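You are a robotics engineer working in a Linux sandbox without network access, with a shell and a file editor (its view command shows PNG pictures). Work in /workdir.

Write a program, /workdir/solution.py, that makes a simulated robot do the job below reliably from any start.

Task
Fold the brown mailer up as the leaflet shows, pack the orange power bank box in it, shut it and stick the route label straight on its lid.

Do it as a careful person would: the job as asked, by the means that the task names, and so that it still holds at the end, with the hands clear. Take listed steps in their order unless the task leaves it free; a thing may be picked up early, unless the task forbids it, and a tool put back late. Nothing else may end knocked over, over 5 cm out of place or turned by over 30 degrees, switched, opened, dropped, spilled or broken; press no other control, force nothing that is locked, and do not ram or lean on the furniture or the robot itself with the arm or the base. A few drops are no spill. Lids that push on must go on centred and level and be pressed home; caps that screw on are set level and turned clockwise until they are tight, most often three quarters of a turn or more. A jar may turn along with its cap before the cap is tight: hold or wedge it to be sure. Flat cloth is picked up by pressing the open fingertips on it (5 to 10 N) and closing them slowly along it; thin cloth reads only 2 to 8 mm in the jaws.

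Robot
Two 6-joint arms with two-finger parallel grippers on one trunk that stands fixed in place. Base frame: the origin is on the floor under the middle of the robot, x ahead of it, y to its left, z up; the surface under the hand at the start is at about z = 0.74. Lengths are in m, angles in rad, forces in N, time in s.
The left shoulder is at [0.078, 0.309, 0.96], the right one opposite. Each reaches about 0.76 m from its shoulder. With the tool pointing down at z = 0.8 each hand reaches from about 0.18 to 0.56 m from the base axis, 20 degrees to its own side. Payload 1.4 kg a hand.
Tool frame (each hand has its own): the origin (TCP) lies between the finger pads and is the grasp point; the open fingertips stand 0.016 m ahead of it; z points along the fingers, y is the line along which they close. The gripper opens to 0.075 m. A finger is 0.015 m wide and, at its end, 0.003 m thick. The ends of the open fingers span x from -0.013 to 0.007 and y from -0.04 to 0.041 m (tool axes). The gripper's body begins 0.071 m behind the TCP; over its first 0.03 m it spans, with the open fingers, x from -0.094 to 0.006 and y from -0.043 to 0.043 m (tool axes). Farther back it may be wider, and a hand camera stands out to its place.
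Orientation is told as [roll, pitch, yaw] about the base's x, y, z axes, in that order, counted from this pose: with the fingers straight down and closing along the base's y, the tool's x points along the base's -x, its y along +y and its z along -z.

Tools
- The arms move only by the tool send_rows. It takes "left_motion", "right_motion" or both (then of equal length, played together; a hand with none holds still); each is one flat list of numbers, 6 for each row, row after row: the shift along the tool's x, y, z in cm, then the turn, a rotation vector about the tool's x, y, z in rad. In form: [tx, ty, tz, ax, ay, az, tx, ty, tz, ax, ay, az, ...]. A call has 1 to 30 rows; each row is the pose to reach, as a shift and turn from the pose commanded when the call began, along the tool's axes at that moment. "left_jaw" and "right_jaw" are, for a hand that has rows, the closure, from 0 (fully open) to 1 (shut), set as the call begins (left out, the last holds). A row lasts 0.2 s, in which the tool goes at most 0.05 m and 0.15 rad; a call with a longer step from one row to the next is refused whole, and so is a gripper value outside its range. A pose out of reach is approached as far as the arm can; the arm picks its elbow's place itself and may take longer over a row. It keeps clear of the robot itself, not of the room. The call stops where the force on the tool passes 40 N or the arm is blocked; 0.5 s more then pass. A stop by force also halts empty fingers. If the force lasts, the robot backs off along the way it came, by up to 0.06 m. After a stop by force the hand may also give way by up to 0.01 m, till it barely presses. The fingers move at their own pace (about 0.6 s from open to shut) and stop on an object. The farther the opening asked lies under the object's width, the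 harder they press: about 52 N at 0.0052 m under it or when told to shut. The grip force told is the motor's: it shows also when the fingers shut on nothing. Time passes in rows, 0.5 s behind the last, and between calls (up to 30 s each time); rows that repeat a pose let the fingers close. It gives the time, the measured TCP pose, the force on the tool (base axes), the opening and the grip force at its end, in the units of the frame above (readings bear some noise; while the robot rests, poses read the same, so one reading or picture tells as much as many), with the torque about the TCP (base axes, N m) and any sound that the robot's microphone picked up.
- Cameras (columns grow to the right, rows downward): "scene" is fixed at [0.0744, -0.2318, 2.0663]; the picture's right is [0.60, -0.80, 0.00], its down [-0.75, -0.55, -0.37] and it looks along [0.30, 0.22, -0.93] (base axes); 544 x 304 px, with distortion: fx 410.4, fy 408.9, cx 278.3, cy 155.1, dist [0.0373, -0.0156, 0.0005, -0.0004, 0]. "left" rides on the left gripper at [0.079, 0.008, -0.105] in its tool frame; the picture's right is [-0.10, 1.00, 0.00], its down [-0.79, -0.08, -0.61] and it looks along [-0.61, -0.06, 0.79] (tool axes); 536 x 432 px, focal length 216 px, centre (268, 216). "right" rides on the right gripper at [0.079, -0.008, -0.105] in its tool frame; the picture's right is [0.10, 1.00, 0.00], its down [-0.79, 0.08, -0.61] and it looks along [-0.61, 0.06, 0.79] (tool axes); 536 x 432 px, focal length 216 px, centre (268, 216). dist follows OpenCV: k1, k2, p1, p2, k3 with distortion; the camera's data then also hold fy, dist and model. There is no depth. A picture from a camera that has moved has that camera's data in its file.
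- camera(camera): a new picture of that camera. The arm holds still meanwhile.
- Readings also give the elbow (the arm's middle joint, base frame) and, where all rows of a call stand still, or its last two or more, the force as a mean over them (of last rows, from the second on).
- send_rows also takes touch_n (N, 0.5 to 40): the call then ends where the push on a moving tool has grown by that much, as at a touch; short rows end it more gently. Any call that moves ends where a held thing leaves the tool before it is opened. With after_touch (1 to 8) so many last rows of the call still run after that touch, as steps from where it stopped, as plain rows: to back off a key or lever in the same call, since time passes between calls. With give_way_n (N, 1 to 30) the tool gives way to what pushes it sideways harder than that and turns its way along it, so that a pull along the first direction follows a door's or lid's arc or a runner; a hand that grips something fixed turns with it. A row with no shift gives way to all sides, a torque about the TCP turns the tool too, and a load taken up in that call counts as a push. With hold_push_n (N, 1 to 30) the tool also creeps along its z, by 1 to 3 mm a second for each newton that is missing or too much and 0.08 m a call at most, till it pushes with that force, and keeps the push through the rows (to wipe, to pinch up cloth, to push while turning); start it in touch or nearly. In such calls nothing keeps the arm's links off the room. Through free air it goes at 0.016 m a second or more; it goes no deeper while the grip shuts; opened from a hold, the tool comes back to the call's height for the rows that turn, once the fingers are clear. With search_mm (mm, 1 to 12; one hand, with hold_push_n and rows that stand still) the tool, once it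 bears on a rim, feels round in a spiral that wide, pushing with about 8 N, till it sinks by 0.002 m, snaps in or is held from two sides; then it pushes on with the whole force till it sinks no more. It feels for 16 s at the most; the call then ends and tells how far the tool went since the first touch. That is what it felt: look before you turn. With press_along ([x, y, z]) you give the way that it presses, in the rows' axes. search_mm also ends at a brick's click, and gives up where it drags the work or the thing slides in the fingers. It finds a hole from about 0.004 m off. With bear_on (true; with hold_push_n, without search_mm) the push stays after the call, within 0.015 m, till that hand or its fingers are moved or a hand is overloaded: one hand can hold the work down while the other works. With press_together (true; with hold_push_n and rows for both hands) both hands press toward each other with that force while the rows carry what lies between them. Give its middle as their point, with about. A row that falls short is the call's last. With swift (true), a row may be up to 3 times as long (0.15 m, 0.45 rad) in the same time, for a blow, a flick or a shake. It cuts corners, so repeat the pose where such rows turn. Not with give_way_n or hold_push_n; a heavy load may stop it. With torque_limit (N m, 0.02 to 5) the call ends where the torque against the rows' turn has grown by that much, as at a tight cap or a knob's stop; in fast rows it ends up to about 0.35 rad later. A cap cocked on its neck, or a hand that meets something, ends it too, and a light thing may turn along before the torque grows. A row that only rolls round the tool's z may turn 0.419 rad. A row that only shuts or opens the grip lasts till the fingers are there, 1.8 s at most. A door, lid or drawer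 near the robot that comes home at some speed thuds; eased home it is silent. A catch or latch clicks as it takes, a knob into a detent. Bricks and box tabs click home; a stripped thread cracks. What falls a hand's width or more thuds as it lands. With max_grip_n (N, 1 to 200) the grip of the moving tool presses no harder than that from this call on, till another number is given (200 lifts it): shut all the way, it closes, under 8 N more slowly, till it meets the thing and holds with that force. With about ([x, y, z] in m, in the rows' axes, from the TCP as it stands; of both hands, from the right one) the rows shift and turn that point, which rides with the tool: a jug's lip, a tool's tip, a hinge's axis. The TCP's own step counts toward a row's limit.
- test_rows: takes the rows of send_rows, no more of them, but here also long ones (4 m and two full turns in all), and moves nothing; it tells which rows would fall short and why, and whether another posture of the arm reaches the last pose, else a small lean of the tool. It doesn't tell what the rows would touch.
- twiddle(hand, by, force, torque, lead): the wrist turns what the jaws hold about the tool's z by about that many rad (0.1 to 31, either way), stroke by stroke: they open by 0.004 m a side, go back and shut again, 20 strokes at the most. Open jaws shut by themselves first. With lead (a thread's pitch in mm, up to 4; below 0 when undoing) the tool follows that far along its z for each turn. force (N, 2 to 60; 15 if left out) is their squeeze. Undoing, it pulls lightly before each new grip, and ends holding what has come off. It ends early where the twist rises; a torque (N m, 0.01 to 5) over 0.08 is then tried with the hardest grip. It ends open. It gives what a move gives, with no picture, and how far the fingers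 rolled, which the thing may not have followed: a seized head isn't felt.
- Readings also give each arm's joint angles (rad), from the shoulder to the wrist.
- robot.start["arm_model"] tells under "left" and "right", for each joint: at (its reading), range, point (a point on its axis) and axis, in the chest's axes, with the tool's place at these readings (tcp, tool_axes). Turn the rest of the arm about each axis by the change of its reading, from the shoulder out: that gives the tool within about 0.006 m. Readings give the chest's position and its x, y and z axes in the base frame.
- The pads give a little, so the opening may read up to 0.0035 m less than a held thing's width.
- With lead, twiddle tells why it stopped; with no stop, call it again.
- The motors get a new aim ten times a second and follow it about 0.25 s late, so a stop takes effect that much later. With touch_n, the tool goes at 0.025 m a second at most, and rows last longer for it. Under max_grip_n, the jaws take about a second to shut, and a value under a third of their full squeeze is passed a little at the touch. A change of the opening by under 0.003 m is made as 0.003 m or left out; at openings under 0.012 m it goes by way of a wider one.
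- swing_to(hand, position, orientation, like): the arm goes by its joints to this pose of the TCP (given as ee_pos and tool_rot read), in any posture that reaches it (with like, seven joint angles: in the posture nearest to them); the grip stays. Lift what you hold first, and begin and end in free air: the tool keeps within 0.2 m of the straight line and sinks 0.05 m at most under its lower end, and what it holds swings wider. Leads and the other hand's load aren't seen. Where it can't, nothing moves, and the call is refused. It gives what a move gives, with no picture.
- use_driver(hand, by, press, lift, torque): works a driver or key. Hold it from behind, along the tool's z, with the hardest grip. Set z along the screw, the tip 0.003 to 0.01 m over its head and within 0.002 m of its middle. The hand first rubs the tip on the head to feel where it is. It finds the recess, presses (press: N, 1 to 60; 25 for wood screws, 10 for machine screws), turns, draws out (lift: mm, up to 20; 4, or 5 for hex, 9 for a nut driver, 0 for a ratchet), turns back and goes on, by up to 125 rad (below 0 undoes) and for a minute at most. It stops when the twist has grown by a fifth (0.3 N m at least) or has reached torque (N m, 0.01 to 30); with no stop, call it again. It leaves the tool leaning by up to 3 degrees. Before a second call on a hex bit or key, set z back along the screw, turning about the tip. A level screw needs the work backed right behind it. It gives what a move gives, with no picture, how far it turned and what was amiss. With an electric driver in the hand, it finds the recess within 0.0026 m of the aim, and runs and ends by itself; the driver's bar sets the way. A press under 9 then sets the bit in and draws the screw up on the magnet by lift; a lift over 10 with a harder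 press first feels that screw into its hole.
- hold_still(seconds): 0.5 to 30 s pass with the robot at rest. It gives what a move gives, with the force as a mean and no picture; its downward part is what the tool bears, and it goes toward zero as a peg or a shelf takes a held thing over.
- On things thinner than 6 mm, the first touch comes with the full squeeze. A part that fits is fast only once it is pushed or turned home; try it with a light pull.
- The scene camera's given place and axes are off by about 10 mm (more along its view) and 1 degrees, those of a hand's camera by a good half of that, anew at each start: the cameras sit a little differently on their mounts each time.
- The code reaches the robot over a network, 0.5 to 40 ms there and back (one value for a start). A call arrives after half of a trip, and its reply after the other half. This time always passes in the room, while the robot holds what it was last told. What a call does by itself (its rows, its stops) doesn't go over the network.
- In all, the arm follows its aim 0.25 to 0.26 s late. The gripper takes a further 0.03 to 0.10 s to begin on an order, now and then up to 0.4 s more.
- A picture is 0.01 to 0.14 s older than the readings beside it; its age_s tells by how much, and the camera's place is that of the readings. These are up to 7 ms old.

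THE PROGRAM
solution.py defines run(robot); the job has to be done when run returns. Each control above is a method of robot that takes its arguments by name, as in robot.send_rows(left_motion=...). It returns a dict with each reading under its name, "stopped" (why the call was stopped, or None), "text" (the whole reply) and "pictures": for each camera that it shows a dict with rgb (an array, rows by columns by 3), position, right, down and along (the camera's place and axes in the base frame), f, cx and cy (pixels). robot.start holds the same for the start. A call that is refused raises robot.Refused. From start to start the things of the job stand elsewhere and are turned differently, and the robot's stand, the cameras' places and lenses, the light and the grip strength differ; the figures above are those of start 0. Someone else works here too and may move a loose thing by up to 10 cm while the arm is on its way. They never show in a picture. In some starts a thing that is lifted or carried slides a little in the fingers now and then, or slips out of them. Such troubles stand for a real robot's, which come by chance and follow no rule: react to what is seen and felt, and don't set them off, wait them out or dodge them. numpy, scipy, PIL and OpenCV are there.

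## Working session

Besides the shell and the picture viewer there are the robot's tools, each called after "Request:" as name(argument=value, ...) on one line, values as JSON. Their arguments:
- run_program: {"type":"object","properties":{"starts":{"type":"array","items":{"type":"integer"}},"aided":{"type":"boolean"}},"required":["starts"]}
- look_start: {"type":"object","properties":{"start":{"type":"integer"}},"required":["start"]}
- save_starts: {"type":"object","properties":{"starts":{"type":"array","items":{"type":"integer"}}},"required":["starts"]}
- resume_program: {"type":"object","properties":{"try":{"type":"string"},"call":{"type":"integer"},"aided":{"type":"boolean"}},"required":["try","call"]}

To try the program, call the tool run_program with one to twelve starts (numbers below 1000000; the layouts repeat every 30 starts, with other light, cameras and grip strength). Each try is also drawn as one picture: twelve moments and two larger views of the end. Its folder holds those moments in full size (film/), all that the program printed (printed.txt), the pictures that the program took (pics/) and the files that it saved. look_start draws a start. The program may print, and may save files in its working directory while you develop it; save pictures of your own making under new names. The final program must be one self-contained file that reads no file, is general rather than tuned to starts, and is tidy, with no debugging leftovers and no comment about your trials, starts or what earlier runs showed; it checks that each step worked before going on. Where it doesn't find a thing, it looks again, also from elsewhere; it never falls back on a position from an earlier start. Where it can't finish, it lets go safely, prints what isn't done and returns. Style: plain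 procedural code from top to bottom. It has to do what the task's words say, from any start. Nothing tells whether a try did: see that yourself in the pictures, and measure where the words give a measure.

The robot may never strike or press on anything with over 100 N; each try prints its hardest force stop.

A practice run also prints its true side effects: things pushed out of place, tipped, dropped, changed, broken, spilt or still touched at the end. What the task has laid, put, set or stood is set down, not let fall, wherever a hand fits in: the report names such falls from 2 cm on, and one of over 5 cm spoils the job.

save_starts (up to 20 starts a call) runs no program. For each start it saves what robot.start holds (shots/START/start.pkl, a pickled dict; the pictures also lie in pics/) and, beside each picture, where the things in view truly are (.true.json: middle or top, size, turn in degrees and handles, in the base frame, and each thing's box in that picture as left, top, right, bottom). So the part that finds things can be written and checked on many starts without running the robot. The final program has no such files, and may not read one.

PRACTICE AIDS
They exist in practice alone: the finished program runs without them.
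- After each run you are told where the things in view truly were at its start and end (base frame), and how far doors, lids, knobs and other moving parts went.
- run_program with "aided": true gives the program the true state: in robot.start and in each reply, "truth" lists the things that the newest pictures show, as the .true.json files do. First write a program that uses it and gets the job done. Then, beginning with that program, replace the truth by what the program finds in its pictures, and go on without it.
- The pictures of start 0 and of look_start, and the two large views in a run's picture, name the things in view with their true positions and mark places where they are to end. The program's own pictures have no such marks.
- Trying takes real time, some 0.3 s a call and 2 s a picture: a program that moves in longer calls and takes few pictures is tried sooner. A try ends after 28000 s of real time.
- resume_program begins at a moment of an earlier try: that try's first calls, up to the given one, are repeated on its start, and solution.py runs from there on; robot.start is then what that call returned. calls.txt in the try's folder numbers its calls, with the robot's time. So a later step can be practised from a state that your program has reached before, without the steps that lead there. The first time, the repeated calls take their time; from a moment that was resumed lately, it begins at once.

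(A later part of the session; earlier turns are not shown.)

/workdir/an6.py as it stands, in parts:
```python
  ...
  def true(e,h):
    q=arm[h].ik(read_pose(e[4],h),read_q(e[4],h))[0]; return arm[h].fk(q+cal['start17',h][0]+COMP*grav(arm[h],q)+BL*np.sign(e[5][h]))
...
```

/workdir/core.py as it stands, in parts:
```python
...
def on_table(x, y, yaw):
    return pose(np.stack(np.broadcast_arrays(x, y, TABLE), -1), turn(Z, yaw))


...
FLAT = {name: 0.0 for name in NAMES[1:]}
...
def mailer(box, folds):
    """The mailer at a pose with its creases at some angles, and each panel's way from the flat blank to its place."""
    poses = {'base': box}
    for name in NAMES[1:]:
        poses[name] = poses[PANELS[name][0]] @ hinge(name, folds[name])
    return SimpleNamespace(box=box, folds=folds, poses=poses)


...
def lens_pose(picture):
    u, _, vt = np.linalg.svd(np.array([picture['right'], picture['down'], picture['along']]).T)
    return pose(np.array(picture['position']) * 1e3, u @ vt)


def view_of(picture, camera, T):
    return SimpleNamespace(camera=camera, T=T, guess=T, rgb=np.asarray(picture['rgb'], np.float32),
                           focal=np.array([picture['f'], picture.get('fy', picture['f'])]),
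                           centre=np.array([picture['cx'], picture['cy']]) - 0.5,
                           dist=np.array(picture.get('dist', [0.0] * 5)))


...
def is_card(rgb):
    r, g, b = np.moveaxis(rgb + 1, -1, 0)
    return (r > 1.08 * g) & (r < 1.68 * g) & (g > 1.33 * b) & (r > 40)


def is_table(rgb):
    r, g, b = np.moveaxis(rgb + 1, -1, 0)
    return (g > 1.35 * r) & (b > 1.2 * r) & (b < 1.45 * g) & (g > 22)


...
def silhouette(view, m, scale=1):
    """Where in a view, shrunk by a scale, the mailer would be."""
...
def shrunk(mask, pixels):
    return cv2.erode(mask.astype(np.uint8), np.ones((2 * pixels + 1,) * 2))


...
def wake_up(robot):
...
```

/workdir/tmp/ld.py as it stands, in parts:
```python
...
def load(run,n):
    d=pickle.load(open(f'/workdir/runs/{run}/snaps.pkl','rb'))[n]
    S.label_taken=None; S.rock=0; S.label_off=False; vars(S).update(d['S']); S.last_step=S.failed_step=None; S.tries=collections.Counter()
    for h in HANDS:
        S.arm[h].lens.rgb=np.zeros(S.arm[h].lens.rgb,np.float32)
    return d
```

```bash
cd /workdir && wc -l src/*.py && cat src/d_vision.py
```

```text
   217 src/a_geometry.py
   184 src/b_arm.py
   386 src/c_motion.py
   354 src/d_vision.py
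   105 src/e_room.py
   156 src/f_calibrate.py
   235 src/g_observe.py
   257 src/h_carry.py
   163 src/i_walls.py
   312 src/j_sides.py
   109 src/k_bank.py
   249 src/l_lid.py
   151 src/m_label.py
    66 src/n_run.py
  2944 total
# ---------------------------------------------------------------- pictures

def lens_pose(picture):
    u, _, vt = np.linalg.svd(np.array([picture['right'], picture['down'], picture['along']]).T)
    return pose(np.array(picture['position']) * 1e3, u @ vt)


def view_of(picture, camera, T):
    return SimpleNamespace(camera=camera, T=T, guess=T, rgb=np.asarray(picture['rgb'], np.float32),
                           focal=np.array([picture['f'], picture.get('fy', picture['f'])]),
                           centre=np.array([picture['cx'], picture['cy']]) - 0.5,
                           dist=np.array(picture.get('dist', [0.0] * 5)))


def look(camera):
    """Take a picture; it comes with the best guess of where the camera was."""
    picture = S.robot.camera(camera=camera)['pictures'][camera]
    if camera == 'scene':
        return view_of(picture, camera, S.scene)
    arm = S.arm[camera]
    read = motor_angles(camera, lens_pose(picture) @ inverse(arm.given_mount))
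    if np.abs(read - arm.read).max() < 0.08:
        arm.read = read
    return view_of(picture, camera, tool_pose(camera) @ arm.mount)


def project(view, points):
    """Pixels and depths of points."""
    local = (points - view.T[:3, 3]) @ view.T[:3, :3]
    depth = np.maximum(local[..., 2], np.maximum(np.abs(local[..., :2]).max(-1) / 3, 1e-3))
    x, y = local[..., 0] / depth, local[..., 1] / depth
    if view.dist.any():
        k1, k2, p1, p2, k3 = view.dist
        r = np.minimum(x * x + y * y, 1)
        grow = 1 + r * (k1 + r * (k2 + r * k3))
        x, y = x * grow + 2 * p1 * x * y + p2 * (r + 2 * x * x), y * grow + p1 * (r + 2 * y * y) + 2 * p2 * x * y
    return np.stack([x, y], -1) * view.focal + view.centre, local[..., 2]


def pixel_size(view, frame):
    return np.linalg.norm(view.T[:3, 3] - frame[:3, 3]) / view.focal[0]


def sample(image, pixels):
    """Values at pixels, in between them too; 0 outside the picture."""
    where = [pixels[..., 1], pixels[..., 0]]
    if image.ndim == 2:
        return map_coordinates(image, where, order=1)
    return np.stack([map_coordinates(image[..., k], where, order=1) for k in range(image.shape[2])], -1)


def blurred(image, pixels):
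    return cv2.GaussianBlur(image.astype(np.float32), (0, 0), pixels)


def is_card(rgb):
    r, g, b = np.moveaxis(rgb + 1, -1, 0)
    return (r > 1.08 * g) & (r < 1.68 * g) & (g > 1.33 * b) & (r > 40)


def is_table(rgb):
    r, g, b = np.moveaxis(rgb + 1, -1, 0)
    return (g > 1.35 * r) & (b > 1.2 * r) & (b < 1.45 * g) & (g > 22)


def orangeness(rgb):
    return np.clip((rgb[..., 0] - 1.25 * rgb[..., 1] - 12) / 22, 0, 1)


def whiteness(rgb):
    return np.clip((rgb.min(-1) - 90) / 70, 0, 1)


def search_outline(view, frame, outline, inside, outside, stages):
    """Shift and turn a frame, level, till its outline best parts `inside` from `outside`; and how well, up to 1.

    outline(frame) gives points and their outward directions in the picture.
    Each stage is how far to shift and in what steps, then the same for the turn.
    """
    for reach, step, turns, turn_step in stages:
        blur = max(0.5, 0.4 * step / pixel_size(view, frame))
        within, without = blurred(inside, blur), blurred(outside, blur)
        shifts = np.arange(-reach, reach + step / 2, step)
        grid = np.stack(np.meshgrid(shifts, shifts, [0]), -1).reshape(-1, 1, 3)
        begin, best = frame, -1
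        for yaw in np.arange(-turns, turns + turn_step / 2, turn_step):
            turned = nudged(begin, np.r_[0, 0, 0, Z * np.radians(yaw)])
            points, outward = outline(turned)
            pixels, margin = project(view, points + grid)[0], outward * (0.6 + 1.5 * blur)
            scores = (sample(within, pixels - margin) * sample(without, pixels + margin)).sum(1) / max(len(points), 1)
            if scores.max() > best:
                best, frame = scores.max(), nudged(turned, np.r_[grid[scores.argmax(), 0], 0, 0, 0])
    return frame, best


def block_outline(view, T, half, count=60):
    corners = apply(T, np.array(list(itertools.product((-1, 1), repeat=3))) * half)
    ring = corners[cv2.convexHull(project(view, corners)[0].astype(np.float32), returnPoints=False).ravel()]
    sides = np.roll(ring, -1, 0) - ring
    ends = np.cumsum(np.linalg.norm(sides, axis=1))
    places = np.interp((np.arange(count) + 0.5) / count * ends[-1], np.r_[0, ends], np.arange(len(ring) + 1))
    side = places.astype(int)
    points = ring[side] + sides[side] * (places - side)[:, None]
    along = project(view, points + unit(sides[side]))[0] - project(view, points)[0]
    return points, unit(along + 1e-9)[:, ::-1] * [1, -1]


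# ---------------------------------------------------------------- seeing the mailer

def list_edges():
    """Points along the panels' edges on the flat blank, their outward normals and their panels."""
    points, normals, owners = [], [], []
    for index, outline in enumerate(OUTLINE.values()):
        for a, b in zip(outline, np.roll(outline, -1, 0)):
            length = np.linalg.norm(b - a)
            if length > 7.5:
                for t in np.linspace(3 / length, 1 - 3 / length, int(length / 4)):
                    points.append(a + (b - a) * t)
                    normals.append(np.cross(b - a, Z) / length)
                    owners.append(index)
    return np.array(points), np.array(normals), np.array(owners)


def draw_blank():
    """A map of the flat blank, a pixel a millimetre, that tells the panel at each place."""
    plan = np.full((560, 560), -1, np.int16)
    for index, outline in enumerate(OUTLINE.values()):
        cv2.fillPoly(plan, [np.round((outline[:, :2] + 279.5) * 16).astype(np.int32)], index, shift=4)
    return plan


def list_carriers():
    """carriers[i, j] tells whether the crease of panel j moves panel i."""
    carriers = np.eye(len(NAMES), dtype=bool)
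    for i, name in enumerate(NAMES[1:], 1):
        carriers[i] |= carriers[NAMES.index(PANELS[name][0])]
    return carriers


EDGE_POINTS, EDGE_NORMALS, EDGE_OWNERS = list_edges()
PLAN = draw_blank()
CARRIERS = list_carriers()


def edge_places(m):
    poses = np.array(list(m.poses.values()))[EDGE_OWNERS]
    return rotated(poses[:, :3, :3], EDGE_POINTS) + poses[:, :3, 3]


def first_hits(poses, eye, points):
    """Along rays from the eye through points: the first panel met (or -1), and how far away it is."""
    rays = unit(points - eye)
    local = inverse(poses)
    origins = local[:, :3, :3] @ eye + local[:, :3, 3]
    directions = rays @ np.swapaxes(local[:, :3, :3], 1, 2)
    reach = (CARD / 2 - origins[:, 2:]) / (directions[..., 2] + 1e-9)
    places = np.clip(origins[:, None, :2] + directions[..., :2] * reach[..., None] + 280, 0, 559).astype(int)
    reach[(PLAN[places[..., 1], places[..., 0]] != np.arange(len(poses))[:, None]) | (reach < 0)] = np.inf
    return np.where(np.isfinite(reach.min(0)), reach.argmin(0), -1), reach.min(0)


def visible_edges(view, m, chosen=slice(None)):
    """The edge points that a view shows: place, panel, pixel, outward direction, and if no panel is behind them."""
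    poses, eye, owners = np.array(list(m.poses.values())), view.T[:3, 3], EDGE_OWNERS[chosen]
    R = poses[owners, :3, :3]
    points = np.einsum('nij,nj->ni', R, EDGE_POINTS[chosen]) + poses[owners, :3, 3]
    normals, faces = np.einsum('nij,nj->ni', R, EDGE_NORMALS[chosen]), R[:, :, 2]
    facing, tangents = ((eye - points) * faces).sum(1), np.cross(normals, faces)
    points = points - faces * (np.sign(facing * ((eye - points) * normals).sum(1)) * CARD / 2)[:, None]
    across = unit(np.cross(tangents, points - eye))
    across *= np.sign((across * normals).sum(1))[:, None]
    pixels, depth = project(view, points)
    distance = np.linalg.norm(points - eye, axis=1)
    _, nearest = first_hits(poses, eye, points)
    behind, beyond = first_hits(poses, eye, points + across * np.maximum(4, 3 * depth / view.focal[0])[:, None])
    outward = unit(project(view, points + tangents)[0] - pixels + 1e-9)[:, ::-1] * [1, -1]
    outward *= np.sign((outward * (project(view, points + across)[0] - pixels)).sum(1))[:, None]
    size = np.array(view.rgb.shape[1::-1])
    keep = (depth > 30) & (nearest > distance - 8) & (pixels > 2).all(1) & (pixels < size - 3).all(1)
    keep &= (behind < 0) | (beyond > distance + 10)
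    return SimpleNamespace(points=points[keep], owners=owners[keep], pixels=pixels[keep], outward=outward[keep],
                           clear=behind[keep] < 0)


def measure_edges(view, edges, reach):
    """How far outward of each edge point, in pixels, the card ends; and how much that can be trusted.

    An edge against the table counts fully. One against anything else counts a little, and only from close by.
    """
    offsets = np.arange(-reach - 3, reach + 3.01, 0.5)
    colours = sample(view.rgb, edges.pixels[:, None] + edges.outward[:, None] * offsets[:, None])
    card, n = is_card(colours[:, :-12]), np.arange(len(colours))
    warmth, shade = colours[..., 0] - 0.8 * colours[..., 1], np.log(colours + 12)
    outer = (warmth[:, 4:-8] - warmth[:, 8:-4]) / 8
    inner = np.abs(shade[:, 4:-8] - shade[:, 8:-4]).mean(-1) / 0.1
    misses, trust = np.zeros(len(n)), np.zeros(len(n))
    for step, fitting, worth in ((inner, card & (reach < 5) & (view.camera != 'scene'), 0.1),
                                 (outer, card & is_table(colours[:, 12:]) & edges.clear[:, None], 1)):
        k = (step * fitting / (1 + (offsets[6:-6] / reach) ** 2))[:, 1:-1].argmax(1) + 1
        a, b, c = step[n, k - 1], step[n, k], step[n, k + 1]
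        found = fitting[n, k] & (b > 1)
        misses[found] = (offsets[k + 6] + 0.25 * np.clip((a - c) / np.minimum(a - 2 * b + c, -1e-6), -2, 2))[found]
        trust[found] = worth
    return misses, trust


def edge_rates(view, edges, m):
    """How the edges move outward in the picture with the camera's twist, and with the mailer's twist and creases."""
    here = edges.points
    gradient = np.stack([((project(view, here + 0.1 * axis)[0] - edges.pixels) * edges.outward).sum(1) / 0.1
                         for axis in (X, Y, Z)], -1)
    camera = -np.c_[gradient, np.cross(here - view.T[:3, 3], gradient)]
    whole = np.c_[gradient, np.cross(here - m.box[:3, 3], gradient)]
    creases = [np.cross(here - apply(T, CREASE[name]), gradient) @ T[:3, :3] @ np.cross(OUTWARD[name], Z)
               for name, T in m.poses.items()]
    return camera, np.c_[whole, (np.radians(creases).T * CARRIERS[edges.owners])[:, 1:]]


def spreads(mm, degrees):
    return np.maximum(np.r_[np.broadcast_to(mm, 3), np.radians(np.broadcast_to(degrees, 3))], 1e-5)


def varied(m, x):
    """The mailer with its pose and its creases changed by the numbers in x."""
    return mailer(nudged(m.box, x[:6]), {name: m.folds[name] + change for name, change in zip(NAMES[1:], x[6:])})


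def fit_mailer(views, m, spread, camera_spreads, reaches, begin=0):
    """Fit the mailer's pose, its creases and the cameras' poses to the edges in some views.

    The spreads say how far each may be from what is given. The views' poses are changed in place.
    """
    shared, spread = len(spread), np.hstack([spread, *camera_spreads])
    x = np.hstack([np.zeros(shared) + begin] + [difference(view.T, view.guess) for view in views])
    for reach in reaches:
        now, rates, misses, trusts = varied(m, x), [], [], []
        for i, view in enumerate(views):
            edges = visible_edges(view, now)
            miss, trust = measure_edges(view, edges, reach / 2 + 1 if view.camera == 'scene' else reach)
            rate = np.zeros((len(miss), len(x)))
            rate[:, shared + 6 * i:shared + 6 * i + 6], rate[:, :shared] = edge_rates(view, edges, now)
            rates.append(rate)
            misses.append(miss)
            trusts.append(trust)
        J, miss, trust, step = np.vstack(rates), np.concatenate(misses), np.concatenate(trusts), np.zeros(len(x))
        for scale in (reach / 2, reach / 3, reach / 5, reach / 6):
            weight = 0.5 * trust / (1 + ((miss - J @ step) / scale) ** 2) / max(1, reach / 4) ** 2
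            information = (J.T * weight) @ J + np.diag(spread ** -2.0)
            step = np.linalg.solve(information, J.T @ (weight * miss) - x / spread ** 2)
        x += step
        for i, view in enumerate(views):
            view.T = nudged(view.guess, x[shared + 6 * i:shared + 6 * i + 6])
    good = np.abs(miss - J @ step)[trust == 1] < 0.8
    return SimpleNamespace(mailer=varied(m, x), changes=x[:shared], count=good.sum(), share=good.sum() / max(len(good), 1),
                           covariance=np.linalg.inv(information))


def search_mailer(view, m, stages):
    """Where on the table a view shows the mailer, folded as it is given."""
    def outline(box):
        edges = visible_edges(view, moved(m, box), slice(None, None, 3))
        return edges.points[edges.clear], edges.outward[edges.clear]

    card = is_card(view.rgb)
    return search_outline(view, m.box, outline, card, is_table(view.rgb) + 0.3 * ~card, stages)


def silhouette(view, m, scale=1):
    """Where in a view, shrunk by a scale, the mailer would be."""
    pixels, depth = project(view, corners_of(m))
    pixels, first = np.round(((pixels + 0.5) / scale - 0.5) * 16).astype(np.int32), 0
    mask = np.zeros(np.array(view.rgb.shape[:2]) // scale, np.uint8)
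    for outline in OUTLINE.values():
        own, first = slice(first, first + len(outline)), first + len(outline)
        if depth[own].min() > 5:
            cv2.fillPoly(mask, [pixels[own]], 1, shift=4)
    return mask


def shrunk(mask, pixels):
    return cv2.erode(mask.astype(np.uint8), np.ones((2 * pixels + 1,) * 2))


def table_behind(eye, rays):
    """Whether rays from an eye end on the table, short of the leaflet."""
    ends = eye + unit(rays) * (TABLE - eye[2]) / np.minimum(unit(rays)[..., 2:], -1e-3)
    return (within_table(ends) > 10) & (ends[..., 0] < S.things['leaflet'][0][0, 3] - 90)


def evidence_in(view, m):
    """At half size, how much each pixel speaks for the mailer. Off the table only the card's very hue counts."""
    size, card = np.array(view.rgb.shape[1::-1]) // 2, is_card(view.rgb)
    hue = view.rgb[..., 0] / (view.rgb[..., 1] + 1) - 1
    alike = card & (hue > 0.65 * np.median(np.r_[hue[card & (silhouette(view, m) > 0)], 0.25]))
    card, alike, table = (cv2.resize(shrunk(mask, 1).astype(np.float32), size, interpolation=cv2.INTER_AREA)
                          for mask in (card, alike, is_table(view.rgb)))
    pixels = 2 * np.stack(np.meshgrid(*map(np.arange, size)), -1) + 0.5
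    rays = np.dstack([(pixels - view.centre) / view.focal, np.ones(card.shape)]) @ view.T[:3, :3].T
    card = np.where(table_behind(view.T[:3, 3], rays), card, 0.5 * alike)
    return ((card - table) * (2 * min(pixel_size(view, m.box), 2.5)) ** 2).astype(np.float32)


def cover(view, m):
    """How much more card than table, in square mm, a view shows where the mailer would be."""
    return cv2.sumElems(view.evidence * silhouette(view, m, 2))[0]


def misfit(view, m):
    """The share of the mailer's place in a view that shows table."""
    inside = shrunk(silhouette(view, m), 1 + int(3 / pixel_size(view, m.box))) > 0
    table, card = is_table(view.rgb[inside]).sum(), is_card(view.rgb[inside]).sum()
    return table / (table + card + 100)


def edge_support(view, m, index):
    """The same for the edges that one crease moves, by how many of them the view shows."""
    edges = visible_edges(view, m, CARRIERS[EDGE_OWNERS, index])
    profile = sample(view.shade, edges.pixels[:, None] + edges.outward[:, None] * np.arange(-3, 4)[:, None])
    steps = np.abs(profile[:, 2:] - profile[:, :-2]).max(1)
    return 25 * ((np.minimum(steps / 0.2, 1) - 0.45) * is_card(sample(view.rgb, edges.pixels - 4 * edges.outward))).sum()


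def mailer_spread(shift, turn_by, folds, slack=0.3):
    """How far the mailer, lying on the table, and its creases may be from what is expected."""
    return np.r_[spreads([shift, shift, 0.3], [0.2, 0.2, turn_by]), [folds.get(name, slack) for name in NAMES[1:]]]


def track_mailer(views, m, spread):
    """Find the mailer near where it is expected: first roughly, a number at a time, then by its edges."""
    for view in views:
        view.T = view.guess
        view.evidence, view.shade = evidence_in(view, levelled(m)), np.log(blurred(view.rgb[..., 0], 0.7) + 12)

    def scan(x, i, reach, count, close_views=()):
        def merit(x):
            now = varied(m, x)
            return (sum(cover(view, now) for view in views) - 60 * ((x / spread) ** 2).sum()
                    + sum(edge_support(view, now, i - 5) for view in close_views))
        return max((x + t * np.diag(spread)[i] for t in np.linspace(-reach, reach, count)), key=merit)

    x, loose = np.zeros(len(spread)), np.flatnonzero(spread > np.r_[spreads(2, 1), [4] * len(FLAT)])
    cameras = [spreads(1, 0.04) if view.camera == 'scene' else spreads(1.3, 0.3) for view in views]
    for reach, count in ((2.5, 11), (1.5, 9), (1, 9), (0.4, 5)):
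        for i in loose:
            x = scan(x, i, reach, count)
    x = fit_mailer(views, m, spread, cameras, (12, 9, 6, 5), x).changes
    for i in loose[loose > 5]:
        x = scan(x, i, 3, 25, [view for view in views if view.camera != 'scene'])
    fit = fit_mailer(views, m, spread, cameras, (4, 4, 3), x)
    fit.score = 30 * fit.count + sum(cover(view, fit.mailer) for view in views)
    fit.misfit = max(misfit(view, fit.mailer) for view in views)
    return fit
```

```bash
cd /workdir && cat src/e_room.py && cat tmp/t_col.py
```

```text
# ---------------------------------------------------------------- seeing the other things
# Label frame: origin in its middle, y from the end that stands out of the feeder to the other.
# Leaflet frame: origin in the middle of its foot, y toward its back.

BANK = np.array([55, 25, 15.0])
LABEL = np.array([30, 37, 0.0])
FEEDER = np.array([60, 59, 37.5])
FEEDER_AT = pose([0, 46, -37.5])
LEAFLET = np.array([210, 164, 8.0])
LEAFLET_AT = pose([0, 0, 0], turn(X, 56)) @ pose([0, 164, -8])
GRID = np.stack(np.meshgrid(np.arange(100, 1000, 4.0), np.arange(-700, 900, 4.0), [TABLE], indexing='ij'), -1)[:, :, 0]


def largest_part(mask):
    _, parts, stats, _ = cv2.connectedComponentsWithStats(mask.astype(np.uint8))
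    return (parts == 1 + stats[1:, cv2.CC_STAT_AREA].argmax()) if len(stats) > 1 else mask


def seen_steeply(view):
    """Where on the grid a camera looks down steeply enough to tell distances."""
    return unit(view.T[:3, 3] - GRID)[..., 2] > sin(19)


def find_table(view, least=10000):
    """The least and the greatest x and y of the table's top, if a picture shows so many grid points of it."""
    bare = (is_table(sample(view.rgb, project(view, GRID)[0])) & seen_steeply(view)).astype(np.uint8)
    bare = cv2.morphologyEx(bare, cv2.MORPH_OPEN, np.ones((3, 3)))
    bare = largest_part(cv2.dilate(bare, np.ones((1, 61)))) & (bare > 0)
    return np.percentile(GRID[bare][:, :2], [0.3, 99.7], axis=0) if bare.sum() > least else None


def within_table(points):
    """How far points lie inside the table's edges."""
    low, high = S.edges
    return np.minimum(points[..., :2] - low, high - points[..., :2]).min(-1)


def find_leaflet(view):
    def outline(frame):
        points, outward = block_outline(view, frame @ LEAFLET_AT @ pose(8 * Z), LEAFLET * [1, 1, 0], 100)
        low = points[:, 2] < TABLE + 90
        return points[low], outward[low]

    frame, score = search_outline(view, on_table(720, 80, -90), outline, whiteness(view.rgb) * ~is_card(view.rgb),
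                                  is_table(view.rgb), [(300, 15, 24, 4), (16, 4, 4, 1)])
    return frame if score > 0.3 else None


def find_bank(view, near=None):
    """The pose of the power bank box where it lies flat: on the table, or about where it is expected.

    Under glare it is as pale as the card, so away from the mailer and the leaflet any warm colour counts.
    """
    taken = cv2.dilate(silhouette(view, S.mailer), np.ones((5, 5)))
    for T, half in [S.things[name] for name in ('leaflet', 'feeder') if name in S.things]:
        cv2.fillConvexPoly(taken, project(view, block_outline(view, T, half + 8)[0])[0].astype(np.int32), 1)
    red, blue = view.rgb[..., 0], view.rgb[..., 2]
    warm = np.clip((red - 1.25 * blue - 20) / 25, 0, 1) * (taken == 0)
    orange = cv2.morphologyEx(np.maximum(orangeness(view.rgb), warm), cv2.MORPH_CLOSE, np.ones((3, 3)))

    def fit(T, stage):
        return search_outline(view, T, lambda T: block_outline(view, T, BANK), orange, 1 - orange,
                              [stage, (6, 2, 8, 2), (2, 0.5, 2, 0.5)])

    if near is not None:
        frame, score = fit(near, (24, 4, 18, 6))
        return frame if score > 0.4 else None
    spots = sample(orange, project(view, GRID + 25 * Z)[0]) * seen_steeply(view) * (within_table(GRID) > 10)
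    spots, fits = cv2.boxFilter(spots, -1, (21, 21)), []
    for _ in range(3):
        spot = GRID.reshape(-1, 3)[spots.argmax()]
        spots[np.linalg.norm(GRID - spot, axis=-1) < 70] = 0
        fits.append(fit(pose(spot + 15 * Z), (42, 7, 90, 10)))
    frame, score = max(fits, key=lambda found: found[1])
    return frame if score > 0.55 and within_table(frame[:3, 3]) > 0 else None


def find_label(view, near, stages):
    """The label's pose, about where it is expected."""
    light = view.rgb.min(-1) * ~is_card(view.rgb)
    spots = project(view, apply(near, np.random.default_rng(0).uniform(-LABEL, LABEL, (200, 3))))[0]
    white = np.clip((light / max(np.percentile(sample(light, spots), 90), 120) - 0.5) / 0.35, 0, 1)
    frame, score = search_outline(view, near, lambda T: block_outline(view, T, LABEL), white, 1 - white, stages)
    return frame if score > 0.3 else None


def find_feeder(view):
    """The pose of the label on its feeder."""
    white = whiteness(view.rgb) * ~is_card(view.rgb)
    dark = (view.rgb.max(-1) < 150) & ~is_table(view.rgb) & ~is_card(view.rgb)
    top = project(view, GRID + 75 * Z)[0]
    spot = np.minimum(cv2.boxFilter(sample(white, top), -1, (15, 15)), 1.5 * cv2.boxFilter(
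        sample(dark.astype(np.float32), top), -1, (41, 41))) * (within_table(GRID) > 15)
    around = cv2.boxFilter(sample(is_table(view.rgb).astype(np.float32), top), -1, (71, 71))
    near = pose(GRID.reshape(-1, 3)[(spot * around ** 2).argmax()] + 75 * Z, turn(Z, -90))
    near, score = search_outline(view, near, lambda T: block_outline(view, T @ FEEDER_AT, FEEDER), dark,
                                 is_table(view.rgb), [(24, 6, 180, 6), (6, 2, 4, 2)])
    return find_label(view, near, [(21, 3, 9, 3), (3, 1, 3, 1)]) if score > 0.25 else None


def find_blank(view):
    box, score = search_mailer(view, mailer(on_table(420, 80, 0), FLAT), [(270, 15, 180, 6), (12, 4, 4, 1)])
    return box if score > 0.3 else None


import sys,pickle,json,glob,numpy as np
sys.path.insert(0,'/workdir')
from core import *
import harness
class R: pass
def stats(v,box,name):
    m=mailer(box,FLAT); S.mailer=m
    ins=shrunk(silhouette(v,m),3)>0
    px=v.rgb[ins]; px=px[px.max(-1)>90]
    if len(px)<50: return
    r,g,b=px.T+1
    frac=is_card(px).mean()
    if frac<.93 or np.median(r)>245: print(name,'card %.2f'%frac,np.median(px,0),'r/g',np.percentile(r/g,[5,50]).round(2),'g/b',np.percentile(g/b,[5,50]).round(2),'max',np.percentile(px,95,axis=0))
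r=R(); r.start=pickle.load(open('shots/0/start.pkl','rb')); wake_up(r)
for f in sorted(glob.glob('runs/*/pics.pkl')):
    if int(f[5:8])<89: continue
    P=pickle.load(open(f,'rb'))['pics']
    p=[p for p in P if p['camera']=='scene' and p['n']<90 and 'brown mailer' in p['truth']]
    if not p: continue
    p=p[-1]; pic=dict(p['picture']); pic['rgb']=cv2.imdecode(pic['rgb'],1)
    stats(view_of(pic,'scene',p['T']),harness.true_mailer(p['truth']).box,f[5:-9])
for d in sorted(glob.glob('shots/*')):
    st=pickle.load(open(d+'/start.pkl','rb')); t=json.load(open(d+'/pics/000_scene.true.json'))['things'][0]
    if t['name']!='brown mailer': continue
    p=st['pictures']['scene']; stats(view_of(p,'scene',lens_pose(p)),on_table(*np.array(t['centre'][:2])*1e3,t['yaw']),d)
```

```bash
cd /workdir && python tmp/t_col.py 2>&1 | tail -40; ls runs | tail -9; python - <<'E'
import cv2,numpy as np,glob
ims=[cv2.imread(f'shots/{s}/pics/000_scene.png') for s in (90017,155,170,171)]
import pickle
P=pickle.load(open(glob.glob('runs/105*147/pics.pkl')[0],'rb'))['pics']
print([(p['n'],p['camera']) for p in P])
p=[p for p in P if p['camera']=='scene'][-1]
ims.append(cv2.imdecode(p['picture']['rgb'],1)[...,::-1])
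ims.append(cv2.imread('shots/0/pics/000_scene.png'))
im=np.vstack([np.hstack(ims[i:i+2]) for i in (0,2,4)])
cv2.imwrite('tmp/a.png',cv2.resize(im,None,fx=1.3,fy=1.3))
E
```

```text
100_start147 card 0.31 [253. 235. 149.] r/g [1. 1.] g/b [1. 2.] max [255. 255. 167.]
105_start147 card 0.26 [255. 245. 153.] r/g [1. 1.] g/b [2. 2.] max [255. 255. 163.]
shots/0 card 0.57 [242. 200. 129.] r/g [1. 1.] g/b [1. 1.] max [255. 249. 243.]
shots/105 card 0.81 [192. 153.  89.] r/g [1. 1.] g/b [1. 2.] max [202. 164. 103.]
shots/12 card 0.93 [205. 171.  99.] r/g [1. 1.] g/b [1. 2.] max [215. 180. 109.]
shots/154 card 0.89 [185. 154.  94.] r/g [1. 1.] g/b [1. 2.] max [193. 163. 101.]
shots/155 card 0.00 [167. 159. 105.] r/g [1. 1.] g/b [1. 2.] max [238. 255. 254.]
shots/156 card 0.97 [255. 218. 138.] r/g [1. 1.] g/b [1. 2.] max [255. 226. 145.]
shots/159 card 0.93 [209. 177. 118.] r/g [1. 1.] g/b [1. 2.] max [217. 185. 125.]
shots/16 card 0.68 [204. 175. 115.] r/g [1. 1.] g/b [1. 2.] max [246. 252. 251.]
shots/166 card 0.92 [199. 159.  92.] r/g [1. 1.] g/b [1. 2.] max [209. 169. 103.]
shots/170 card 0.00 [211. 205. 142.] r/g [0. 1.] g/b [1. 1.] max [220. 214. 152.]
shots/171 card 0.80 [255. 229. 145.] r/g [1. 1.] g/b [1. 2.] max [255. 238. 154.]
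shots/172 card 0.91 [222. 186. 116.] r/g [1. 1.] g/b [1. 2.] max [231. 194. 125.]
shots/173 card 0.88 [197. 159.  99.] r/g [1. 1.] g/b [1. 2.] max [208. 170. 107.]
shots/174 card 0.89 [232. 191. 118.] r/g [1. 1.] g/b [1. 2.] max [245. 203. 130.]
shots/18 card 0.92 [217. 190. 125.] r/g [1. 1.] g/b [1. 2.] max [226. 200. 136.]
shots/180 card 0.97 [253. 225. 144.] r/g [1. 1.] g/b [2. 2.] max [255. 232. 151.]
shots/182 card 1.00 [254. 172.  95.] r/g [1. 1.] g/b [2. 2.] max [255. 179. 102.]
shots/184 card 0.97 [248. 212. 136.] r/g [1. 1.] g/b [1. 2.] max [255. 220. 146.]
shots/190 card 0.84 [176. 149.  91.] r/g [1. 1.] g/b [1. 2.] max [184. 156. 100.]
shots/191 card 0.87 [218. 192. 123.] r/g [1. 1.] g/b [1. 2.] max [229. 202. 132.]
shots/192 card 0.83 [219. 180. 111.] r/g [1. 1.] g/b [1. 2.] max [229. 190. 121.]
shots/193 card 0.93 [219. 198. 126.] r/g [1. 1.] g/b [1. 2.] max [226. 205. 134.]
shots/194 card 0.89 [199. 165.  97.] r/g [1. 1.] g/b [1. 2.] max [210. 175. 106.]
shots/196 card 0.93 [199. 163. 102.] r/g [1. 1.] g/b [1. 2.] max [209. 173. 110.]
shots/198 card 0.81 [211. 186. 126.] r/g [1. 1.] g/b [1. 1.] max [220. 197. 145.]
shots/24 card 0.91 [217. 180. 110.] r/g [1. 1.] g/b [1. 2.] max [224. 187. 117.]
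shots/25 card 0.93 [196. 167. 106.] r/g [1. 1.] g/b [1. 2.] max [204. 174. 115.]
shots/3 card 0.95 [249. 202. 126.] r/g [1. 1.] g/b [1. 2.] max [255. 211. 135.]
shots/4 card 0.84 [230. 182. 106.] r/g [1. 1.] g/b [1. 2.] max [245. 220. 176.]
shots/500001 card 0.86 [216. 175. 111.] r/g [1. 1.] g/b [1. 2.] max [255. 253. 246.]
shots/500002 card 0.87 [202. 174. 113.] r/g [1. 1.] g/b [1. 2.] max [213. 185. 123.]
shots/500009 card 0.88 [207. 167.  99.] r/g [0. 1.] g/b [1. 2.] max [217. 177. 110.]
shots/500010 card 0.97 [253. 209. 133.] r/g [1. 1.] g/b [1. 2.] max [255. 219. 143.]
shots/7 card 0.92 [205. 168. 103.] r/g [1. 1.] g/b [1. 2.] max [213. 177. 112.]
shots/90016 card 0.80 [209. 170. 107.] r/g [1. 1.] g/b [1. 2.] max [250. 249. 246.]
shots/90017 card 0.00 [255. 255. 225.] r/g [1. 1.] g/b [1. 1.] max [255. 255. 237.]
shots/90018 card 1.00 [255. 205. 126.] r/g [1. 1.] g/b [2. 2.] max [255. 212. 133.]
shots/90019 card 0.88 [236. 197. 122.] r/g [1. 1.] g/b [1. 2.] max [253. 250. 213.]
100_start149
105_start103
105_start108
105_start138
105_start145
105_start147
105_start163
105_start186
105_start500009
[(5, 'scene'), (6, 'scene'), (7, 'scene'), (8, 'scene'), (9, 'scene'), (12, 'left'), (16, 'right'), (19, 'left'), (20, 'scene'), (23, 'left'), (26, 'left'), (29, 'left'), (32, 'left'), (35, 'left'), (38, 'left'), (41, 'left'), (44, 'left'), (47, 'left'), (50, 'left'), (55, 'right'), (58, 'right'), (61, 'right'), (64, 'right'), (67, 'right'), (70, 'right'), (73, 'right'), (76, 'right'), (79, 'right'), (82, 'right'), (84, 'scene'), (85, 'scene'), (86, 'scene'), (87, 'scene'), (88, 'scene'), (89, 'scene'), (92, 'left'), (93, 'scene'), (96, 'left'), (99, 'left'), (102, 'left'), (105, 'left'), (108, 'left'), (111, 'left'), (114, 'left'), (117, 'left'), (120, 'left'), (123, 'left'),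 (128, 'right'), (131, 'right'), (134, 'right'), (137, 'right'), (140, 'right'), (143, 'right'), (146, 'right'), (149, 'right'), (152, 'right'), (155, 'right'), (157, 'scene'), (158, 'scene'), (159, 'scene'), (160, 'scene'), (161, 'scene'), (162, 'scene'), (165, 'left'), (166, 'scene'), (169, 'left'), (172, 'left'), (175, 'left'), (178, 'left'), (181, 'left'), (184, 'left'), (187, 'left'), (190, 'left'), (193, 'left'), (196, 'left'), (201, 'right'), (204, 'right'), (207, 'right'), (210, 'right'), (213, 'right'), (216, 'right'), (219, 'right'), (222, 'right'), (225, 'right'), (228, 'right'), (230, 'scene')]
```

View /workdir/tmp/a.png

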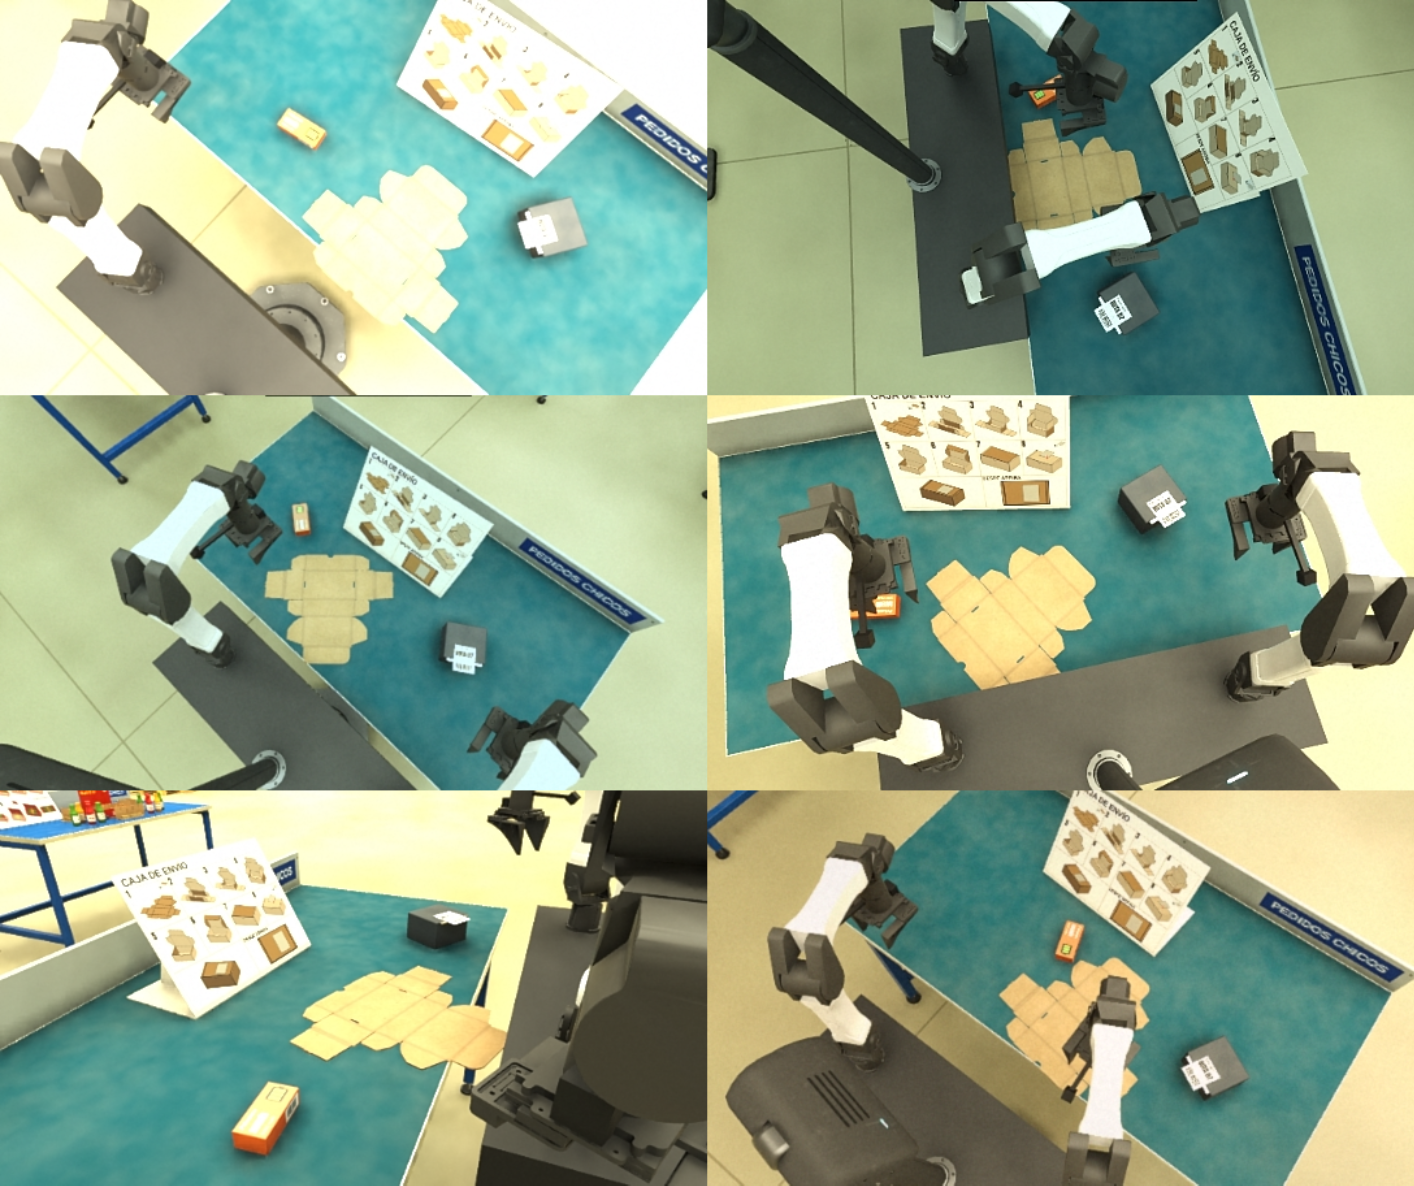

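```bash
cd /workdir && cat > tmp/t_col2.py <<'E'
import sys,pickle,json,glob,numpy as np
sys.path.insert(0,'/workdir')
from core import *
import harness
class R: pass
r=R(); r.start=pickle.load(open('shots/0/start.pkl','rb')); wake_up(r)
np.set_printoptions(precision=2,suppress=True)
rows={}
for d in sorted(glob.glob('shots/*')):
    st=pickle.load(open(d+'/start.pkl','rb'))
    ts=[t for c in ('scene','left','right') for t in json.load(open(d+f'/pics/000_{c}.true.json'))['things'] if t['name']=='brown mailer']
    if not ts: continue
    t=ts[0]; m=mailer(on_table(*np.array(t['centre'][:2])*1e3,t['yaw']),FLAT)
    for cam in ('scene','left','right'):
        p=st['pictures'][cam]; v=view_of(p,cam,lens_pose(p))
        ins=shrunk(silhouette(v,m),3 if cam=='scene' else 8)>0
        px=v.rgb[ins]; px=px[(px[:,0]>70)&(px[:,0]>1.1*px[:,2])]
        if len(px)<200: continue
        c=np.median(px,0); tb=v.rgb[is_table(v.rgb)]; tb=np.median(tb,0) if len(tb) else np.zeros(3)
        rows.setdefault(cam,[]).append((d[6:],c,tb,is_card(px).mean()))
for cam,rs in rows.items():
    C=np.array([x[1] for x in rs]); T=np.array([x[2] for x in rs])
    print(cam,len(rs))
    for nm,a in (('r',C[:,0]),('r/g',C[:,0]/C[:,1]),('g/b',C[:,1]/C[:,2]),('tab g/r',T[:,1]/T[:,0]),('tab g/b',T[:,1]/T[:,2]),('tab g',T[:,1])):
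        print('  ',nm,np.percentile(a,[0,3,10,50,90,97,100]))
    for x in rs:
        if x[3]<0.9: print('     ',x)
E
python tmp/t_col2.py; grep -n "is_card\|is_table\|whiteness\|orangeness" src/*.py | grep -v "^src/[de]_"
```

```text
scene 110
   r [161.   171.62 184.   208.5  238.3  254.73 255.  ]
   r/g [1.   1.11 1.14 1.2  1.25 1.27 1.48]
   g/b [1.14 1.47 1.52 1.61 1.7  1.76 1.81]
   tab g/r [1.6  1.83 1.87 2.   2.09 2.17 2.41]
   tab g/b [0.93 0.97 1.01 1.06 1.11 1.13 1.2 ]
   tab g [ 81.    84.27  89.   105.   126.1  133.19 208.  ]
      ('0', array([237., 196., 125.], dtype=float32), array([ 70., 128., 119.], dtype=float32), np.float64(0.7368824205285331))
      ('105', array([192., 153.,  89.], dtype=float32), array([47., 91., 83.], dtype=float32), np.float64(0.8244771057094403))
      ('12', array([203., 169.,  98.], dtype=float32), array([ 53., 107.,  97.], dtype=float32), np.float64(0.8570801317233809))
      ('154', array([183., 153.,  93.], dtype=float32), array([45., 93., 89.], dtype=float32), np.float64(0.8205225773718925))
      ('155', array([166., 158., 104.], dtype=float32), array([39., 94., 97.], dtype=float32), np.float64(0.0028328611898017))
      ('16', array([201., 173., 113.], dtype=float32), array([ 53., 109., 109.], dtype=float32), np.float64(0.7451117318435754))
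      ('162', array([206., 172., 105.], dtype=float32), array([ 52., 106., 100.], dtype=float32), np.float64(0.89673635900051))
      ('170', array([212., 206., 143.], dtype=float32), array([ 56., 125., 127.], dtype=float32), np.float64(0.0))
      ('171', array([255., 229., 145.], dtype=float32), array([ 75., 141., 132.], dtype=float32), np.float64(0.7995075624340485))
      ('173', array([196., 159.,  98.], dtype=float32), array([ 52., 101.,  96.], dtype=float32), np.float64(0.8662077596996245))
      ('174', array([231., 190., 117.], dtype=float32), array([ 68., 127., 116.], dtype=float32), np.float64(0.8832062210258711))
      ('190', array([176., 148.,  91.], dtype=float32), array([43., 89., 84.], dtype=float32), np.float64(0.7930529399455953))
      ('192', array([218., 179., 111.], dtype=float32), array([ 59., 116., 111.], dtype=float32), np.float64(0.796086508753862))
      ('4', array([229., 181., 105.], dtype=float32), array([ 61., 113., 100.], dtype=float32), np.float64(0.8706993118899023))
      ('500002', array([202., 174., 113.], dtype=float32), array([ 53., 110., 109.], dtype=float32), np.float64(0.8549711158406811))
      ('7', array([204., 167., 103.], dtype=float32), array([ 52., 103.,  98.], dtype=float32), np.float64(0.8517400735640857))
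      ('90016', array([207., 169., 106.], dtype=float32), array([ 56., 105., 100.], dtype=float32), np.float64(0.8457418318157471))
      ('90017', array([255., 255., 223.], dtype=float32), array([113., 208., 203.], dtype=float32), np.float64(0.0))
      ('90019', array([235., 197., 122.], dtype=float32), array([ 61., 122., 113.], dtype=float32), np.float64(0.8476001979218208))
left 110
   r [163.   170.27 182.9  215.   247.1  254.   255.  ]
   r/g [1.   1.07 1.15 1.2  1.26 1.27 1.29]
   g/b [1.42 1.47 1.51 1.62 1.68 1.71 1.73]
   tab g/r [1.77 1.84 1.89 2.   2.16 2.27 2.42]
   tab g/b [0.95 0.97 1.01 1.06 1.1  1.12 1.14]
   tab g [ 75.    80.81  87.   103.   123.1  133.65 172.  ]
      ('101', array([200., 187., 132.], dtype=float32), array([ 51., 114., 119.], dtype=float32), np.float64(0.11386796632698272))
      ('106', array([228., 213., 144.], dtype=float32), array([ 61., 130., 128.], dtype=float32), np.float64(0.16224453209035497))
      ('191', array([255., 235., 148.], dtype=float32), array([ 71., 142., 134.], dtype=float32), np.float64(0.5172209903917221))
      ('500010', array([255., 255., 177.], dtype=float32), array([ 97., 172., 158.], dtype=float32), np.float64(0.0028940568475452197))
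      ('90018', array([255., 244., 156.], dtype=float32), array([ 80., 149., 141.], dtype=float32), np.float64(0.16272859216255442))
right 110
   r [164.   183.54 192.8  215.   238.3  251.46 255.  ]
   r/g [1.12 1.13 1.16 1.21 1.24 1.26 1.3 ]
   g/b [1.45 1.5  1.54 1.61 1.68 1.71 1.78]
   tab g/r [1.79 1.84 1.87 1.98 2.1  2.15 2.23]
   tab g/b [0.98 0.99 1.02 1.06 1.09 1.11 1.13]
   tab g [ 69.    86.27  91.   105.   119.1  128.46 141.  ]
```

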